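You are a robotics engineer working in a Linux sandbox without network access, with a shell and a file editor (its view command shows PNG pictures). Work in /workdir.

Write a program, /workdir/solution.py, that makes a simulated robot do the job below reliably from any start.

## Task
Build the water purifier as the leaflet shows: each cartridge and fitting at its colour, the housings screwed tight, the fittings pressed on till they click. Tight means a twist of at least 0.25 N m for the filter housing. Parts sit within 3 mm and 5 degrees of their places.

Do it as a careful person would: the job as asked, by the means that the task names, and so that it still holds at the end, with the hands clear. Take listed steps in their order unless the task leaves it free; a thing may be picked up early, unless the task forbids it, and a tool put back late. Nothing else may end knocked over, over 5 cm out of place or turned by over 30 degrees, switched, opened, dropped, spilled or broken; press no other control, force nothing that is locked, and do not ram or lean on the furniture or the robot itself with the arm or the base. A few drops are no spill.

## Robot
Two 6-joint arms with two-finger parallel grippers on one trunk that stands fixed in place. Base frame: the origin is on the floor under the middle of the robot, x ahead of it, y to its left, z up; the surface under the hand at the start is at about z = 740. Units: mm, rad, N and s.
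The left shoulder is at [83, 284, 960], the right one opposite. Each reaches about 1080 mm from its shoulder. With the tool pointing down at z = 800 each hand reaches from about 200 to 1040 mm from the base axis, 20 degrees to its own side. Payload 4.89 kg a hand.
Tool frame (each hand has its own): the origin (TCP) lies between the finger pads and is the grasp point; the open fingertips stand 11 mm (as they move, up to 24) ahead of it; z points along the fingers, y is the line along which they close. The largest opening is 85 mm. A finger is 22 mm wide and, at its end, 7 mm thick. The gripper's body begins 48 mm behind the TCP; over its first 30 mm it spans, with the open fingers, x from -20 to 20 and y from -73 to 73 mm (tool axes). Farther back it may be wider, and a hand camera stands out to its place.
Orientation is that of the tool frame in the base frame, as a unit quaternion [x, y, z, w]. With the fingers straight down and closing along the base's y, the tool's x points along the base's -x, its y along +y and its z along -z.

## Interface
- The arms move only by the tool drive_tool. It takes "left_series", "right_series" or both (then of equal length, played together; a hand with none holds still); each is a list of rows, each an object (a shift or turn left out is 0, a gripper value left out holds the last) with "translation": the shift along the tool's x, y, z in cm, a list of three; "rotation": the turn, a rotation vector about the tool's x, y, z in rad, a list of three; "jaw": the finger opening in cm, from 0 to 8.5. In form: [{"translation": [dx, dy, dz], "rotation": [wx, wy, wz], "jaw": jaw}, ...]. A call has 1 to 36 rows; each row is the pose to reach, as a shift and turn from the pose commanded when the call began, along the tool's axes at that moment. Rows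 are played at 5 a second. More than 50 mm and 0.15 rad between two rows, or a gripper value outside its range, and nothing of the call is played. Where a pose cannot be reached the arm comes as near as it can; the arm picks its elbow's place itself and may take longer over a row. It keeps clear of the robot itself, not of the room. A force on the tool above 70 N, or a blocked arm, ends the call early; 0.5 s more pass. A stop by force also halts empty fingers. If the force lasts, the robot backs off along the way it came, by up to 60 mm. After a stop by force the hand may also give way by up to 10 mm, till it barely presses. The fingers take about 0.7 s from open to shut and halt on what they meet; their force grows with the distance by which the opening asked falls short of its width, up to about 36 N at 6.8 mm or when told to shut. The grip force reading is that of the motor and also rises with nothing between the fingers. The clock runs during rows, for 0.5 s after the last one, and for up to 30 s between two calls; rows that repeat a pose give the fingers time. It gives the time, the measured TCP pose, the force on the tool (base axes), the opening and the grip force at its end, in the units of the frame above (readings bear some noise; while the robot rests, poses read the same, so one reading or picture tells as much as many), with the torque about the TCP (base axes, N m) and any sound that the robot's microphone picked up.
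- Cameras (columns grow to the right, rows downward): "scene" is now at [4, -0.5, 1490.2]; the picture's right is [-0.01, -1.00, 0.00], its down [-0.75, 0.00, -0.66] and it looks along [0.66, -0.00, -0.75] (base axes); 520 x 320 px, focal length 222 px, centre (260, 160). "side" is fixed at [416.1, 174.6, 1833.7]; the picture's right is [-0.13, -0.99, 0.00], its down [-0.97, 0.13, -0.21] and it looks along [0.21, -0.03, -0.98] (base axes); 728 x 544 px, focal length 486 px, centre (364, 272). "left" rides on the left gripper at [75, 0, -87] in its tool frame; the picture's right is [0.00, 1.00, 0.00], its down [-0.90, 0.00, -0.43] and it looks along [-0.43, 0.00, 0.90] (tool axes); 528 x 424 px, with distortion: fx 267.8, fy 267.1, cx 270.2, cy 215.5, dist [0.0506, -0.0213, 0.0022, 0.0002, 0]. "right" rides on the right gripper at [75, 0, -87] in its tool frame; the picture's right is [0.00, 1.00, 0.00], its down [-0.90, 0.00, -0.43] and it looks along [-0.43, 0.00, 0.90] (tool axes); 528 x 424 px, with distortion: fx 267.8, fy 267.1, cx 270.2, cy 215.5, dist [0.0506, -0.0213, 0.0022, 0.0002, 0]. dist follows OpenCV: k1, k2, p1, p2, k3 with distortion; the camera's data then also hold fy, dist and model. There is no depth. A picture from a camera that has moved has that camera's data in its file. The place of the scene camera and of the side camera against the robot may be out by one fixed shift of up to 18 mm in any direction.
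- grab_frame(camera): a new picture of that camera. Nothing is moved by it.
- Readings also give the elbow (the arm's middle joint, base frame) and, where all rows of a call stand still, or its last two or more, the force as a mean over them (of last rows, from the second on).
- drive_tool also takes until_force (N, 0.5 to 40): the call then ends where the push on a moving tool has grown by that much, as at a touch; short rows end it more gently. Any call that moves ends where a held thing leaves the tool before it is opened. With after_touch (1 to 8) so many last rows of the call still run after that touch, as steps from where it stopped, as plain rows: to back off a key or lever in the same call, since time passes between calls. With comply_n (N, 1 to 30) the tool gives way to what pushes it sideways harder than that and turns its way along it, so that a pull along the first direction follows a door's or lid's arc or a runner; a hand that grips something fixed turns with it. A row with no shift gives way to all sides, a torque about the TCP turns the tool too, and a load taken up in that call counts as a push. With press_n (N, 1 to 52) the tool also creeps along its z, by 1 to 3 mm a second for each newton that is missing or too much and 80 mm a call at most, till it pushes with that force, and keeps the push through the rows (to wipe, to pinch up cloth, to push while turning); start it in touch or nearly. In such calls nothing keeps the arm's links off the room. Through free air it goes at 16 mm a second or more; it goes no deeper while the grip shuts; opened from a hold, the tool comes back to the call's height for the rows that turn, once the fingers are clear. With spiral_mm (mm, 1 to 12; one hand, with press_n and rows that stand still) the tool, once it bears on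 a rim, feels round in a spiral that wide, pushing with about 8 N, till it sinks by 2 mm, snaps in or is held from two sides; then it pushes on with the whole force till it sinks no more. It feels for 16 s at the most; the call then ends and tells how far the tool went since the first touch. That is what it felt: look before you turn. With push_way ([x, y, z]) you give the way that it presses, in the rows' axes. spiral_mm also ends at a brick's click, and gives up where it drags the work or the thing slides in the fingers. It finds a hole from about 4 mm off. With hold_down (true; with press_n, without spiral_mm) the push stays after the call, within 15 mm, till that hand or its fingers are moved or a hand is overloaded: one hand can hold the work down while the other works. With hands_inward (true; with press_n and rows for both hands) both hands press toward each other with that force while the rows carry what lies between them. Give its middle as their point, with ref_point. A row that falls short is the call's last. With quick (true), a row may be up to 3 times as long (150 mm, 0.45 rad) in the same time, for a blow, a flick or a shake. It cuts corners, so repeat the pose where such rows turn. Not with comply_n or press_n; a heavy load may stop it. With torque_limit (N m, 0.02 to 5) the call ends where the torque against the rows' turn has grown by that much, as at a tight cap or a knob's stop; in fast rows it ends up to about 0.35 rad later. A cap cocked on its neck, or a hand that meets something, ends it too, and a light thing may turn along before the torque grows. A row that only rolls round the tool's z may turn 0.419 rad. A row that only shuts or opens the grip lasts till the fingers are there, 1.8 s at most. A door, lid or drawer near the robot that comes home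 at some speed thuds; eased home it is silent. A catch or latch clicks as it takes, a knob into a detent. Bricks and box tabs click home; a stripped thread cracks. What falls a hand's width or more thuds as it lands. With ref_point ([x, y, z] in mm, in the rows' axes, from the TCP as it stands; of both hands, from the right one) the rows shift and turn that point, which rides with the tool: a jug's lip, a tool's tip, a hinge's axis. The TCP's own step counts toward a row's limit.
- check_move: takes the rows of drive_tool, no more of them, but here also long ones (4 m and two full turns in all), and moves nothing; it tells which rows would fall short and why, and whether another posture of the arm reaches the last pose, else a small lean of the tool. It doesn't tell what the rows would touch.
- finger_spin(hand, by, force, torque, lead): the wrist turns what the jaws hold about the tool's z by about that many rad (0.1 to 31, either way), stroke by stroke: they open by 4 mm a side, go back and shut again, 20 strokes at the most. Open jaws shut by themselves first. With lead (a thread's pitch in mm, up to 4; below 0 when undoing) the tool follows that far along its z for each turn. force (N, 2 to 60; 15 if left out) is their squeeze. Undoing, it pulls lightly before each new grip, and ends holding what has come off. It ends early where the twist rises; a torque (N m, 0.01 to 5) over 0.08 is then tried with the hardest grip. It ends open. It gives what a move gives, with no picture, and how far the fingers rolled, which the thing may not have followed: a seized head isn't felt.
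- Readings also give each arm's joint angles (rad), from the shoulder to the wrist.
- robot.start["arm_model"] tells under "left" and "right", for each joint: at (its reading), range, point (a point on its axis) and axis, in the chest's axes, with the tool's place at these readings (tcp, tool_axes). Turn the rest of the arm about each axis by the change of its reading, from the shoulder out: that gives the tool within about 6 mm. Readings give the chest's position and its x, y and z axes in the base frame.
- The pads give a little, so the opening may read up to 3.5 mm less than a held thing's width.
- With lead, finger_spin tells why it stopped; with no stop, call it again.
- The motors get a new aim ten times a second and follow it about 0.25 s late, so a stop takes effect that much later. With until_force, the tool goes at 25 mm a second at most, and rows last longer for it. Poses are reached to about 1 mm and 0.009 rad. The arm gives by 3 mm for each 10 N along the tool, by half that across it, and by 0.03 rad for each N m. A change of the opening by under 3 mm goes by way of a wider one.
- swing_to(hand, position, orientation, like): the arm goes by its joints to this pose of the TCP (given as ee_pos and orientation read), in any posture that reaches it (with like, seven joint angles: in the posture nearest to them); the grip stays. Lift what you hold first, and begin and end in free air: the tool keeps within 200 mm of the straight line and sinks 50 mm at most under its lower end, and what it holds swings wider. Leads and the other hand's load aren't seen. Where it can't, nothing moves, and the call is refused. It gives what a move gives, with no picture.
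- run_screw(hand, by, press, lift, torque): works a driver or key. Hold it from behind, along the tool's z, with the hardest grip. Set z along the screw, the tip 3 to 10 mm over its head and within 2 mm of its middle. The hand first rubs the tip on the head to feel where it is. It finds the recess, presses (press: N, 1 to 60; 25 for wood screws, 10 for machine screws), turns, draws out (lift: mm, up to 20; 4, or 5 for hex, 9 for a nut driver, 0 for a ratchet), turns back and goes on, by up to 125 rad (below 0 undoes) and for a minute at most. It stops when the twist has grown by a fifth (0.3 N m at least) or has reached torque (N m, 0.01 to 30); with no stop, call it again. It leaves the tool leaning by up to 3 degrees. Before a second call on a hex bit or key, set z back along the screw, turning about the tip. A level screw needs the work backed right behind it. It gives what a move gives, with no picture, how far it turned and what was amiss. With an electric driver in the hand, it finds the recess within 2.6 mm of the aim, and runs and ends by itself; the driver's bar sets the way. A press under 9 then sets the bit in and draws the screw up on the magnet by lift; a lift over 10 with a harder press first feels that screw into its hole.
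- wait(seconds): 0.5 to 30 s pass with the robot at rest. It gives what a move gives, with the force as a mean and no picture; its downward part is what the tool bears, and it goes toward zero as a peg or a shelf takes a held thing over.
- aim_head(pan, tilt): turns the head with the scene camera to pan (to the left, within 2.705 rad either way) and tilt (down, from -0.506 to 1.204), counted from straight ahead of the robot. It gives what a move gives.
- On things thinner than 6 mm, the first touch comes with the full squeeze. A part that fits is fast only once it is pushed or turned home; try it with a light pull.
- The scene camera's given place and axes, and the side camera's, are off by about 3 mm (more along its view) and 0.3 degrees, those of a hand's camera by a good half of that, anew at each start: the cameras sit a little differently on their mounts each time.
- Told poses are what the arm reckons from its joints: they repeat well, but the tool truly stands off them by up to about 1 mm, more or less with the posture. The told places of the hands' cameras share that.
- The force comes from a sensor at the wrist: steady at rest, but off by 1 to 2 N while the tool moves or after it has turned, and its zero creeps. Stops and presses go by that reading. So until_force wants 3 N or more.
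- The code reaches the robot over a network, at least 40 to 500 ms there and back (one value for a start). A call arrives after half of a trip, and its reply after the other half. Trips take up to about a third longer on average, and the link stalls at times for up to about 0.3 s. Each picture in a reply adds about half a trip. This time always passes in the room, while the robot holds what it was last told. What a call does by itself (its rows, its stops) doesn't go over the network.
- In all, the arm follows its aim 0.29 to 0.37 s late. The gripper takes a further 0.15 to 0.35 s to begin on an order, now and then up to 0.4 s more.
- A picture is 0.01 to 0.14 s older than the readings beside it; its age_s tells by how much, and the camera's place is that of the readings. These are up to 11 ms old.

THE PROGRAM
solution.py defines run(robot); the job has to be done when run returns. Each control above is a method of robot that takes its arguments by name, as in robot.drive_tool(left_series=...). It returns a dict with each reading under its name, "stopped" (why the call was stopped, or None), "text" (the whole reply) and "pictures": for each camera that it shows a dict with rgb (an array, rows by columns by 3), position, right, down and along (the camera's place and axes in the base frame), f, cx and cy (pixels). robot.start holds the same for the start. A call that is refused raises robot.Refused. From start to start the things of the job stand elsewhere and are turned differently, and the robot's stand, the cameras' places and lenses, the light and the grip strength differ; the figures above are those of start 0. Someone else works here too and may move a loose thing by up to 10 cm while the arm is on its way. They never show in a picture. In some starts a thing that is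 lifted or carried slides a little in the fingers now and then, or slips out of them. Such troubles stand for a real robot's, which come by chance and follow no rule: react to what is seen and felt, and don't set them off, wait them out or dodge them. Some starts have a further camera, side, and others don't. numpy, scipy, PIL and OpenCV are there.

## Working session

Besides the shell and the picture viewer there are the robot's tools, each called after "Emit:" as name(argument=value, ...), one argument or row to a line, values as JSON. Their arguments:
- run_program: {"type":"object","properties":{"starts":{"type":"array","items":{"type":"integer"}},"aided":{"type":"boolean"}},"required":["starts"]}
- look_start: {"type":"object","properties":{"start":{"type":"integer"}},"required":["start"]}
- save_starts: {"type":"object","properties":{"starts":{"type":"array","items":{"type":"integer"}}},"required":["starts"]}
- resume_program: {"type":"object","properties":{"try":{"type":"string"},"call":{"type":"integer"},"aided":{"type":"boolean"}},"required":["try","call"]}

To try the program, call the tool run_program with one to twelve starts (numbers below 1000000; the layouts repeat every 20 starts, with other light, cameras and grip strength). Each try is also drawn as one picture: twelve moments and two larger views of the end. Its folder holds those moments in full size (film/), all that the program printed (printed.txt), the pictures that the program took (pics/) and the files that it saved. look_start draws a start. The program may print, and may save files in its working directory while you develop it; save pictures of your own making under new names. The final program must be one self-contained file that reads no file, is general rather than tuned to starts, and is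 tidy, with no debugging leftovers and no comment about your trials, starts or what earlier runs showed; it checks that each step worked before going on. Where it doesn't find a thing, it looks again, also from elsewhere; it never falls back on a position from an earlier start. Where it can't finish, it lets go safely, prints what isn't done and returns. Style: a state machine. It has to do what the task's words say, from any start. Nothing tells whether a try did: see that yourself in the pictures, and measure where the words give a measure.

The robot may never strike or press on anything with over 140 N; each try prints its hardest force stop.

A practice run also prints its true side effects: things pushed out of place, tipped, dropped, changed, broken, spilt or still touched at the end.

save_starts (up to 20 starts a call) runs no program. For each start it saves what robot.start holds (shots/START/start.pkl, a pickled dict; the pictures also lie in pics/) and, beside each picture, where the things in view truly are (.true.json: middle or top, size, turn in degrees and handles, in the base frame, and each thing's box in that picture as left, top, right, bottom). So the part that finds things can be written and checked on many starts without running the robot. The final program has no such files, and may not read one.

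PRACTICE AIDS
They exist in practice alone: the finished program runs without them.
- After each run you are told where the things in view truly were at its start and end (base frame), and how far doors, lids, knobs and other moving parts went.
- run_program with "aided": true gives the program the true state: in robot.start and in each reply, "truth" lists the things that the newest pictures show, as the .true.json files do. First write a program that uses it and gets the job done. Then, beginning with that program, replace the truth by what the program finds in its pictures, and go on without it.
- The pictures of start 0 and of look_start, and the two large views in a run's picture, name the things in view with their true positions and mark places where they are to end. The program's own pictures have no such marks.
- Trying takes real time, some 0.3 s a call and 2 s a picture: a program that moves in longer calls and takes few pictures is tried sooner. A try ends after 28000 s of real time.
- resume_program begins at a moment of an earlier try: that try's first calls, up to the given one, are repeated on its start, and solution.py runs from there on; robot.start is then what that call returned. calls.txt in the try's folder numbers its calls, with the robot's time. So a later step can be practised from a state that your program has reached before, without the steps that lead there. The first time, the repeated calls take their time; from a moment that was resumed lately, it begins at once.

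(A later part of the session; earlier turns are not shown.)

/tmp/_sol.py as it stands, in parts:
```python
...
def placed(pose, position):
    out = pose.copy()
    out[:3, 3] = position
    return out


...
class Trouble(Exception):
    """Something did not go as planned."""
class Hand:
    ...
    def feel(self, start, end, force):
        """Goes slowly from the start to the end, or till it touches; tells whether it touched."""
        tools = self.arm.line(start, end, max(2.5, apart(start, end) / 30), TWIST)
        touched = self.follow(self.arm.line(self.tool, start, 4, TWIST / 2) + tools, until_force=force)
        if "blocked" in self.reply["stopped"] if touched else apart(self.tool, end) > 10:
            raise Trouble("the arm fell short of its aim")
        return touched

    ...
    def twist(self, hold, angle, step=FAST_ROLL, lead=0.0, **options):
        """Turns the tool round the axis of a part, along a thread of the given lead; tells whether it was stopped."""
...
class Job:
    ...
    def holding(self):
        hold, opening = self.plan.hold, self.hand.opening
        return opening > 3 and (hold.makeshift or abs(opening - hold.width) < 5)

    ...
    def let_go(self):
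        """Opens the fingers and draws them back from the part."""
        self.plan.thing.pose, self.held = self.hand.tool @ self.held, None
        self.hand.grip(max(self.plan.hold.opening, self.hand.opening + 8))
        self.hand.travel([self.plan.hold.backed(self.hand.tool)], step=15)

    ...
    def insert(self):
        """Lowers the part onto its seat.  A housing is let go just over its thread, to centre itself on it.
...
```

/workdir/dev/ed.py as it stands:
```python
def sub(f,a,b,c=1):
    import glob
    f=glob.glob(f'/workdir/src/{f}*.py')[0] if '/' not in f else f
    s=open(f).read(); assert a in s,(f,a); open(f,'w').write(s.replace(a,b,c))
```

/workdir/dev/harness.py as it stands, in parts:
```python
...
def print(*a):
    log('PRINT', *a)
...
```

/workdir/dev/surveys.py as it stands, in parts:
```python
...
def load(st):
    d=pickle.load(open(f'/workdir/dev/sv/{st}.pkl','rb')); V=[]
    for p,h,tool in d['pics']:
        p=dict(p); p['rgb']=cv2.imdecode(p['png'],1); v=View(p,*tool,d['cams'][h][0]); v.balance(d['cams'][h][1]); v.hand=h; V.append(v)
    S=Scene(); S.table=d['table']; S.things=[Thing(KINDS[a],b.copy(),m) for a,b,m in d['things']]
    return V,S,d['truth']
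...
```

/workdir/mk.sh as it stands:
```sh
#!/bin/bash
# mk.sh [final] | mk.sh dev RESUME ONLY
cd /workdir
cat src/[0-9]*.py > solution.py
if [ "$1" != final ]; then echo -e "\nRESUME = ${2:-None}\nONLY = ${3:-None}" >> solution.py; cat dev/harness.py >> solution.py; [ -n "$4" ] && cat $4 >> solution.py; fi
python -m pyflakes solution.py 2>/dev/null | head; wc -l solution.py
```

```bash
cd /workdir; cat solution.py; cat runs/035_start206/printed.txt; ls runs/034_start206; tail -60 runs/034_start206/log.txt 2>/dev/null | cut -c1-220 | head -90; sed -n 140,185p src/50_plan.py
```

```text
import numpy as np
def run(robot):
    def tell(w,o):
        print(w,o.get('right_ee_pos'), o.get('right_ft_force'), o['right_wrist_torque'][2], o.get('heard'), bool(o['stopped']), [(t['centre'], t['yaw']) for t in o['truth'] if t['name'] in ('filter housing',)][2:])
        return o
    for i in range(12):
        tell('turn',robot.drive_tool(right_series=[{'rotation':[0,0,-0.2],'translation':[0,0,-0.01]}]))
        o=tell('pull',robot.drive_tool(right_series=[{'translation':[0,0,-0.2*k]} for k in range(1,6)],until_force=5))
        if not o['stopped']: break
turn [800.5, -99.9, 890.1] [-0.6, 1.4, 0.7] -0.62 None False [([800.0, -100.0, 841.0], -108.0)]
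pull [800.5, -99.9, 890.4] [-0.8, 0.0, -0.2] 0.01 None True [([800.0, -100.0, 841.0], -108.0)]
turn [800.6, -100.0, 890.1] [-0.8, -0.3, -0.3] 0.01 None False [([800.0, -100.0, 841.0], -95.0)]
pull [800.6, -100.2, 900.9] [0.4, 0.2, -1.6] -0.03 None False [([800.0, -100.0, 852.0], -95.0)]
calls.txt
film
film.png
log.txt
pics
printed.txt
rec.pkl
snap244.pkl
snap278.pkl
snap282.pkl
snap299.pkl
snap303.pkl
snap340.pkl
snap344.pkl
snap379.pkl
snap383.pkl
solution.py
  351 pic right
      fit filter housing v2 w2 d[-0.1 -0.1  0. ] r[0. 0. 0.] q0.63
      fit filter housing v2 w2 d[0. 0. 0.] r[0. 0. 0.] q0.63
      fit filter housing v2 w5 d[-0.1 -0.1  0.1] r[-0.3  0.3 -0. ] q0.64
      fit filter housing v1 w2 d[-0.2 -0.1  0. ] r[0. 0. 0.] q0.64
    => ERR[ 0.6 -0.1 -0.1] tilt 0/0 | base 
GRASP [filter housing] call 351
  352 t726 r 22 {'until_force': 6} p[ 800.3 -100.3  889.4] r-0.77 F[ 0.  -0.4 -0.1] Tz0.01 w70.4 g0  
  353 t728 r 1 jaw0  p[ 800.3 -100.3  889.3] r-0.77 F[0.1 0.3 0.4] Tz0.01 w56.8 g22  
    => ERR[ 0.1 -0.4 -0.7] tilt 0/0 | base 
LIFT [filter housing] call 353
  354 t730 r 32 {'until_force': 8} p[ 800.3 -100.3  889.4] r-0.77 F[-0.1 -0.7 -0.1] Tz-0.01 w56.8 g22 STOP touch 
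  355 t731 r 1 jaw70  p[ 800.3 -100.3  889.4] r-0.77 F[-0.4 -0.1  0.1] Tz0.0 w70.4 g0  
  356 t733 r 5  p[ 800.6 -100.   939.9] r-0.77 F[-0.3  0.  -0.5] Tz-0.02 w70.4 g0  
PRINT lift: the filter housing is caught
RECOVER [filter housing] call 356
  357 t735 r wait {'seconds': 1} p[ 800.6 -100.   939.9] r-0.77 F[-0.3 -0.3  0. ] Tz-0.01 w70.4 g0  
    => ERR[ 0.  -0.4 -0.6] tilt 0/0 | base 
FIND [filter housing] call 357
  358 t737 r 9  p[ 831.4  -36.9 1019.5] r0.31 F[ 0.1  1.3 -0.4] Tz0.0 w70.4 g0  
  359 pic right
  360 t739 r 4  p[ 800.  -170.6 1019.5] r0.15 F[ 0.6  1.5 -0.3] Tz0.0 w70.4 g0  
  361 pic right
      fit ? v2 w3 d[ 0.5 -0.7  0. ] r[0.  0.  0.1] q0.77
      fit ? v2 w3 d[0. 0. 0.] r[ 0.  0. -0.] q0.77
    => ERR[ 0.  -0.4 -0.6] tilt 0/0 | base 
SEARCH [filter housing] call 361
  362 t747 r 14  p[ 380.8 -500.  1251.8] r-0.66 F[0.3 1.6 0.2] Tz0.01 w70.4 g0  
  363 t750 l 12  p[ 425.   350.2 1114.5] r-0.18 F[-1.   0.5 -0.2] Tz-0.02 w70.4 g0  
  364 pic left
  365 pic right
  366 t753 l 8  p[ 715.4  351.3 1113.8] r-0.10 F[-1.4  1.1  0.3] Tz0.0 w70.4 g0  
  367 pic left
  368 pic right
  369 t756 l 8  p[ 695.8  109.2 1114.4] r0.27 F[-1.1  0.8 -0.3] Tz0.0 w70.4 g0  
  370 pic left
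  371 pic right
  372 t759 l 8  p[ 425.9   80.1 1115.4] r0.47 F[-1.   1.1 -0.4] Tz-0.01 w70.4 g0  
  373 pic left
  374 pic right
  375 t778 l 8  p[ 378.2  328.9 1250.8] r-0.14 F[-1.2  0.6 -0.6] Tz-0.02 w70.4 g0  
  376 t781 r 11  p[ 762.8  -58.7 1019.6] r0.31 F[ 0.3  1.1 -0.7] Tz0.01 w70.4 g0  
  377 pic right
  378 t783 r 5  p[ 715.8 -197.6 1020.5] r0.13 F[ 0.7  1.8 -0.5] Tz0.0 w70.4 g0  
  379 pic right
      fit ? v2 w3 d[0.4 0.4 0. ] r[ 0.  0. -0.] q0.66
      fit ? v2 w3 d[-0.  0.  0.] r[0. 0. 0.] q0.66
CHOOSE [filter housing] call 379
INSPECT [filter housing] call 379
  380 t789 r 5  p[ 761.   -57.5 1019.2] r0.30 F[ 0.2  0.9 -0.6] Tz0.0 w70.4 g0  
  381 pic right
  382 t791 r 5  p[ 716.1 -197.9 1020. ] r0.13 F[ 0.4  1.4 -0.4] Tz0.01 w70.4 g0  
  383 pic right
      fit ? v2 w3 d[-0.1 -0.2  0. ] r[0. 0. 0.] q0.78
      fit ? v2 w3 d[ 0. -0.  0.] r[0. 0. 0.] q0.78
CHOOSE [filter housing] call 383
FINISH [filter housing] call 383
PRINT not done: filter housing
  384 t796 r 13  p[ 381.8 -500.3 1251.1] r-0.66 F[ 0.9  1.3 -0.4] Tz0.0 w70.4 g0  
END t=796.5 real=325 left=['filter housing']
            fair = np.isfinite(costs[k]) & (openings == opening)
            if fair.any():
                room = self.room(hand, sweeps[fair], hand_balls(opening), thing, ROOMY).min(1)
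                least = 0.1 if holds[0].makeshift else TIGHT
                costs[k, fair] += np.where(room > least, 4 * ramp(room, ROOMY, least) ** 2, np.inf)
        return Options(holds, costs)

    def pairing(self, thing, taking, goal, leaving, mounts=True):
        """The best plan by the options to take the thing and to leave it at the goal."""
        holds = taking.holds
        poses, families = np.array([hold.pose for hold in holds]), np.array([hold.family for hold in holds])
        any_heading = thing.kind.round and not (mounts and thing.kind.keyed)
        first, second = np.nonzero(families[:, None] == families if any_heading else np.eye(len(holds)))
        plans = []
        for k, hand in enumerate(self.hands):
            now, then, last = (hand.arm.roll(tools) for tools in (hand.tool, thing.pose @ poses, goal @ poses))
            costs = taking.costs[k, first] + leaving.costs[k, second] + 0.3 * hand.parked
            costs += 0.15 * (abs(then[first] - now) + abs(last[second] - then[first]))
            hold, seated = holds[first[costs.argmin()]], holds[second[costs.argmin()]]
            plans.append(Plan(costs.min(), hand, thing, hold, goal @ seated.pose @ inverse(hold.pose), mounts))
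        return cheapest(plans)

    def free_spots(self, thing, near, count):
        """Places on the bare table with room round them, the handiest first."""
        points = np.mgrid[400:900:12, -500:500:12, self.scene.level:self.scene.level + 1].reshape(3, -1).T
        room = np.minimum(self.scene.margin(points) - 15, 90) * ~self.scene.on_tray(points, 0)
        for other in self.scene.besides(thing):
            room = other.distance(points + 10 * Z, room)
        costs = np.linalg.norm(points - near, axis=1) - 4 * room
        costs[room < thing.kind.body.half[:2].max() + 12] = np.inf
        spots = []
        while len(spots) < count and np.isfinite(costs.min()):
            spots.append(points[costs.argmin()])
            costs[np.linalg.norm(points - spots[-1], axis=1) < 90] = np.inf
        return spots

    def stopovers(self, thing, taking, spots, rest):
        """Plans that leave the thing at one of the spots, resting in the given way.  A spout stands only on its peg."""
        pegged = thing.kind is SPOUT and rest[2, 2] > 0.95
        spots = [self.scene.spout_peg] if pegged else spots
        angles = range(0, 360, 45 if has_heading(thing.kind, rest) else 360)
        for spot, angle in itertools.product(spots, angles) if np.isfinite(taking.costs.min()) else ():
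            goal = shift(spot) @ turn(deg(angle) * Z) @ rest
            points = apply(goal, thing.kind.body.points)
            if pegged or min(other.distance(points, 10).min() for other in self.scene.besides(thing)) > 8:
                plan = self.pairing(thing, taking, goal, self.options(thing, goal, taking.holds), mounts=False)
```

```bash
cd /workdir; cat > /tmp/e.py <<'EOF'
import sys; sys.path.insert(0,'/workdir/dev')
from ed import sub
sub('70','''        """Raises the part straight up; off the base warily, since it may be caught there or stir other parts."""
        hand, thing = self.hand, self.plan.thing
''','''        """Raises the part straight up; off the base warily, since it may be caught there or stir other parts.
        A housing that its thread holds is turned back."""
        hand, thing = self.hand, self.plan.thing
''')
sub('70','''        if hand.feel(hand.tool, raised, 8) and self.holding():
            self.let_go()
            raise Trouble(f"the {thing.kind.name} is caught")
        return State.CARRY
''','''        turns_back = [0.25] * 4 if thing.kind is HOUSING and thing.upright else []
        while hand.feel(hand.tool, placed(hand.tool, raised[:3, 3]), 8) and self.holding():
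            if not turns_back:
                self.let_go()
                raise Trouble(f"the {thing.kind.name} is caught")
            hand.twist(self.plan.hold, -turns_back.pop(), lead=THREAD_LEAD)
        return State.CARRY
''')
EOF
python /tmp/e.py; ./mk.sh dev "'/workdir/dev/s206B.pkl'" None; cat dev/story.py | head -40; cat dev/seg.sh
```

```text
2293 solution.py
import re,sys,glob
for a in sys.argv[1:]:
  for f in sorted(glob.glob(f'/workdir/runs/{a}*/log.txt')):
    print('==',f.split('/')[-2]); cur=[]; name=''
    def flush(ok):
        s=' '.join(cur)
        if re.search('!|FIND|SEARCH|DETOUR|CENTRE',s): print('  ',name,first,s[:900],ok)
        cur.clear()
    for l in open(f):
        m=re.match(r'([A-Z_]+) \[(.*?)\] call (\d+)',l)
        if m:
            if not cur: first=m[3]; cur.append(':')
            name=m[2]
            if m[1] in('FIND','SEARCH','CENTRE','INSPECT'): cur.append(m[1]+m[3])
        elif l.startswith('PRINT done'): flush('OK')
        elif l.startswith('PRINT') and 'not done' not in l: cur.append('!'+re.sub(r'stopped in row.*?: |; the comm.*|the ','',l[6:].strip())[:50]+'!')
        elif 'plan ' in l: m=re.search(r'plan (\w).*cost ([\d.]+) .*lean (\S+) (\w+)',l); cur.append(f'{m[1]}{float(m[2]):.0f}({m[3]}){"DETOUR"*(m[4]!="mount")}')
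        elif 'Traceback' in l: cur.append('!CRASH')
    flush('FAILED')
#!/bin/bash
# seg.sh RUN FROM TO : log between calls
awk -v a=$2 -v b=$3 '/^[A-Z_]+ \[/{n=$NF} n>=a && n<=b' /workdir/runs/$1/log.txt | grep -v "fit ? \| pic " | sed "s|{'until_force': \([0-9]*\)}|uf\1|; s|{'press_n': 10, 'spiral_mm': 4}|SPIRAL|; s/ | base.*//" | cut -c1-170
```

Emit:
resume_program(
  try="028_start206",
  call=242,
  aided=true,
)

```text
start 206: the program ran to its end; ended at 864 s after 177 calls; force stops 0; side effects: none; picture: runs/036_start206/film.png
truly, at the start (base frame, mm): purifier base middle [716.0, -128.0, 768.0], turned -2.0 degrees; sealing ring middle [618.0, 253.0, 754.0], turned -92.0 degrees; sediment cartridge middle [772.0, -643.0, 785.0], turned -120.0 degrees; top bung middle [670.0, 186.0, 754.0], turned 174.0 degrees; sealing ring middle [614.0, 164.0, 754.0], turned -92.0 degrees; carbon cartridge middle [807.0, -328.0, 789.0], turned -170.0 degrees; top bung middle [822.0, 97.0, 754.0], turned 105.0 degrees; sealing ring middle [610.0, 74.0, 754.0], turned -92.0 degrees; membrane cartridge middle [926.0, -399.0, 785.0], turned 31.0 degrees; top bung middle [736.0, 289.0, 754.0], turned 174.0 degrees; filter housing middle [745.0, 378.0, 797.0], turned -148.0 degrees; filter housing middle [749.0, 166.0, 801.0], turned 128.0 degrees; filter housing middle [1019.0, 173.0, 797.0], turned -95.0 degrees; inlet elbow middle [683.0, -611.0, 756.0], turned 155.0 degrees; pressure gauge middle [562.0, -493.0, 754.0], turned 41.0 degrees; tap knob middle [548.0, -437.0, 753.0], turned 30.0 degrees
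truly, at the end (base frame, mm): purifier base middle [715.0, -127.0, 768.0], turned -2.0 degrees; sealing ring middle [715.0, -97.0, 773.0], turned -124.0 degrees; sediment cartridge middle [632.0, -95.0, 829.0], turned -77.0 degrees; top bung middle [632.0, -95.0, 874.0], turned 158.0 degrees; sealing ring middle [632.0, -95.0, 773.0], turned -108.0 degrees; carbon cartridge middle [716.0, -98.0, 829.0], turned -157.0 degrees; top bung middle [800.0, -100.0, 874.0], turned 44.0 degrees; sealing ring middle [800.0, -100.0, 773.0], turned -110.0 degrees; membrane cartridge middle [799.0, -100.0, 829.0], turned 62.0 degrees; top bung middle [716.0, -97.0, 874.0], turned 143.0 degrees; filter housing middle [632.0, -95.0, 832.0], turned 158.0 degrees; filter housing middle [716.0, -97.0, 832.0], turned 102.0 degrees; filter housing middle [800.0, -100.0, 832.0], turned -132.0 degrees; inlet elbow middle [683.0, -611.0, 756.0], turned 155.0 degrees; pressure gauge middle [562.0, -493.0, 754.0], turned 41.0 degrees; tap knob middle [548.0, -437.0, 753.0], turned 30.0 degrees
END t=863.7 left=[]
```

```bash
cd /workdir; python dev/story.py 036; python - <<'EOF'
import pickle
s=pickle.load(open('/workdir/dev/s206B.pkl','rb')); print([(x[1],x[2],x[3],x[4]) for x in s['steps']])
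EOF
grep -n "PRINT\|^INSPECT\|^LIFT" runs/036_start206/log.txt; dev/seg.sh 036_start206 250 275 | head -50
```

```text
== 036_start206
   top bung 244 : l4(20/20) !bung under housing is not at its seat! INSPECT283 !a top bung has left its seat! SEARCH287 l9(0/0)DETOUR l26(45/45)DETOUR l19(45/45)DETOUR r6(0/0) OK
   filter housing 365 : INSPECT365 r0(0/0) CENTRE388 OK
[(11, 0, False, True), (12, 0, False, True), (13, 0, False, True), (14, 0, False, True), (15, 0, False, True), (16, 0, False, True), (17, 0, False, True), (18, 0, False, True), (19, 0, False, True), (20, 19, True, True), (21, 19, True, True), (None, 0.0, False, False), (None, 0.0, True, True), (None, 0.0, True, True), (None, 0.0, True, True), (None, 0.0, True, True)]
23:LIFT [filter housing] call 250
63:PRINT the bung under the housing is not at its seat
84:LIFT [filter housing] call 270
113:INSPECT [filter housing] call 283
127:PRINT a top bung has left its seat
165:LIFT [top bung] call 308
208:LIFT [top bung] call 324
250:LIFT [top bung] call 339
293:LIFT [top bung] call 356
321:PRINT done: top bung
324:INSPECT [filter housing] call 365
355:LIFT [filter housing] call 376
442:PRINT done: filter housing
LIFT [filter housing] call 250
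  251 t509 l 4  p[1014.6  174.4  880.5] r-0.15 F[-0.9  0.2 -0.7] Tz0.01 w57.2 g21  
    => ERR[-2.6 -0.2 -0.1] tilt 0/0
CARRY [filter housing] call 251
  252 t512 l 12  p[ 798.9  -99.4 1021.7] r-0.10 F[ 0.8 -0.4 -0.3] Tz0.0 w57.2 g22  
    => ERR[-2.3  0.6  0.1] tilt 0/0
ALIGN [filter housing] call 253
  254 t514 l 2  p[ 796.2  -99.1 1002.9] r-0.10 F[ 1.3 -0.3 -0.1] Tz-0.01 w57.2 g22  
      fit filter housing v2 w1 d[ 0.4 -0.3  0.2] r[0. 0. 0.] q0.50
      fit filter housing v2 w1 d[ 0. -0.  0.] r[0. 0. 0.] q0.50
      fit filter housing v2 w3 d[ 0.7 -0.4 -1.2] r[0.2 0.3 0. ] q0.67
    => ERR[-0.8  0.2 -0.7] tilt 0/0
INSERT [filter housing] call 255
  256 t523 l 32 uf6 p[794.7 -97.7 892.6] r-0.09 F[ 0.1 -0.2 -2.1] Tz0.01 w57.2 g22  
  257 t524 l 1 jaw70  p[794.7 -97.7 892.7] r-0.09 F[-0.9  0.2 -1.1] Tz0.01 w70.8 g0  
  258 t526 l 5  p[778.1 -87.5 947.7] r-0.09 F[-0.3 -0.1 -1.3] Tz-0.01 w70.8 g0  
    => ERR[-2.3  0.2  2. ] tilt 0/0
VERIFY [filter housing] call 258
      fit filter housing v1 w2 d[-1.2 -0.5  0. ] r[ 0.  0. -0.] q0.71
      fit filter housing v1 w2 d[-0.  0.  0.] r[ 0.  0. -0.] q0.71
      fit filter housing v1 w5 d[ 0.9 -0.6 -1.9] r[ 0.4  0.3 -0. ] q0.80
    => ERR[-1.7  0.4 -0.1] tilt 0/0
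REGRIP [filter housing] call 259
  260 t531 l 16  p[ 381.1  329.4 1253.1] r-0.14 F[-1.6  0.1 -0.9] Tz0.02 w70.4 g0  
  261 t532 r 1 jaw70  p[ 381.6 -502.3 1248.9] r-0.67 F[-0.1  0.4 -0.6] Tz-0.04 w70.8 g0  
  262 t538 r 26  p[ 756.4 -140.9  971.4] r-2.67 F[-0.8 -2.1  0.1] Tz-0.06 w70.8 g0  
  263 t540 r 4  p[799.8 -99.6 940.3] r-2.89 F[-0.8 -1.8  0.2] Tz-0.06 w70.8 g0  
PRINT the bung under the housing is not at its seat
    => ERR[-0.4 -0.3 -0.1] tilt 0/0
TAKE_OFF [filter housing] call 264
    => ERR[-0.4 -0.3 -0.1] tilt 0/0
AIM [filter housing] call 264
  265 t543 r 4  p[ 786.7 -143.2  980.4] r-2.66 F[-1.3 -1.9 -0.5] Tz-0.07 w70.8 g0  
      fit filter housing v1 w2 d[0.9 0.8 0. ] r[0. 0. 0.] q0.65
      fit filter housing v1 w2 d[0. 0. 0.] r[0. 0. 0.] q0.65
      fit filter housing v1 w2 d[0. 0. 0.] r[0. 0. 0.] q0.64
  267 t545 r 3  p[800.7 -99.1 939.3] r-2.61 F[-1.6 -2.5  0.2] Tz-0.06 w70.8 g0  
      fit filter housing v2 w2 d[-0.  -0.2  0. ] r[0. 0. 0.] q0.62
      fit filter housing v2 w2 d[-0. -0.  0.] r[0. 0. 0.] q0.62
      fit filter housing v2 w5 d[ 0.3 -0.1  0.5] r[ 0.1 -0.3 -0. ] q0.63
      fit filter housing v1 w2 d[ 0.1 -0.4  0. ] r[0. 0. 0.] q0.60
    => ERR[ 0.4  0.2 -0.1] tilt 0/0
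GRASP [filter housing] call 268
  269 t550 r 22 uf6 p[ 800.2 -100.7  890.2] r-2.60 F[0.4 0.5 0.4] Tz0.01 w70.4 g0  
  270 t553 r 1 jaw0  p[ 800.3 -100.2  890.5] r-2.60 F[ 0.6  0.5 -0.1] Tz0.0 w58.0 g22  
    => ERR[ 0.4 -0.4  0.5] tilt 0/0
LIFT [filter housing] call 270
  271 t554 r 32 uf8 p[ 800.4 -100.2  890.4] r-2.60 F[0.1 0.4 0. ] Tz0.01 w58.0 g22 STOP touch 
  272 t555 r 1  p[800.7 -99.9 890.6] r-2.83 F[ 0.5  1.8 -0.5] Tz-0.72 w57.2 g21  
  273 t556 r 32 uf8 p[ 800.4 -100.1  890.7] r-2.84 F[0.1 0.  0.3] Tz0.01 w57.2 g20 STOP touch 
```

```bash
cd /workdir; ./mk.sh final; python dev/lint.py; awk 'length>120' solution.py | head
```

```text
2179 solution.py
undefined self top
ok
```

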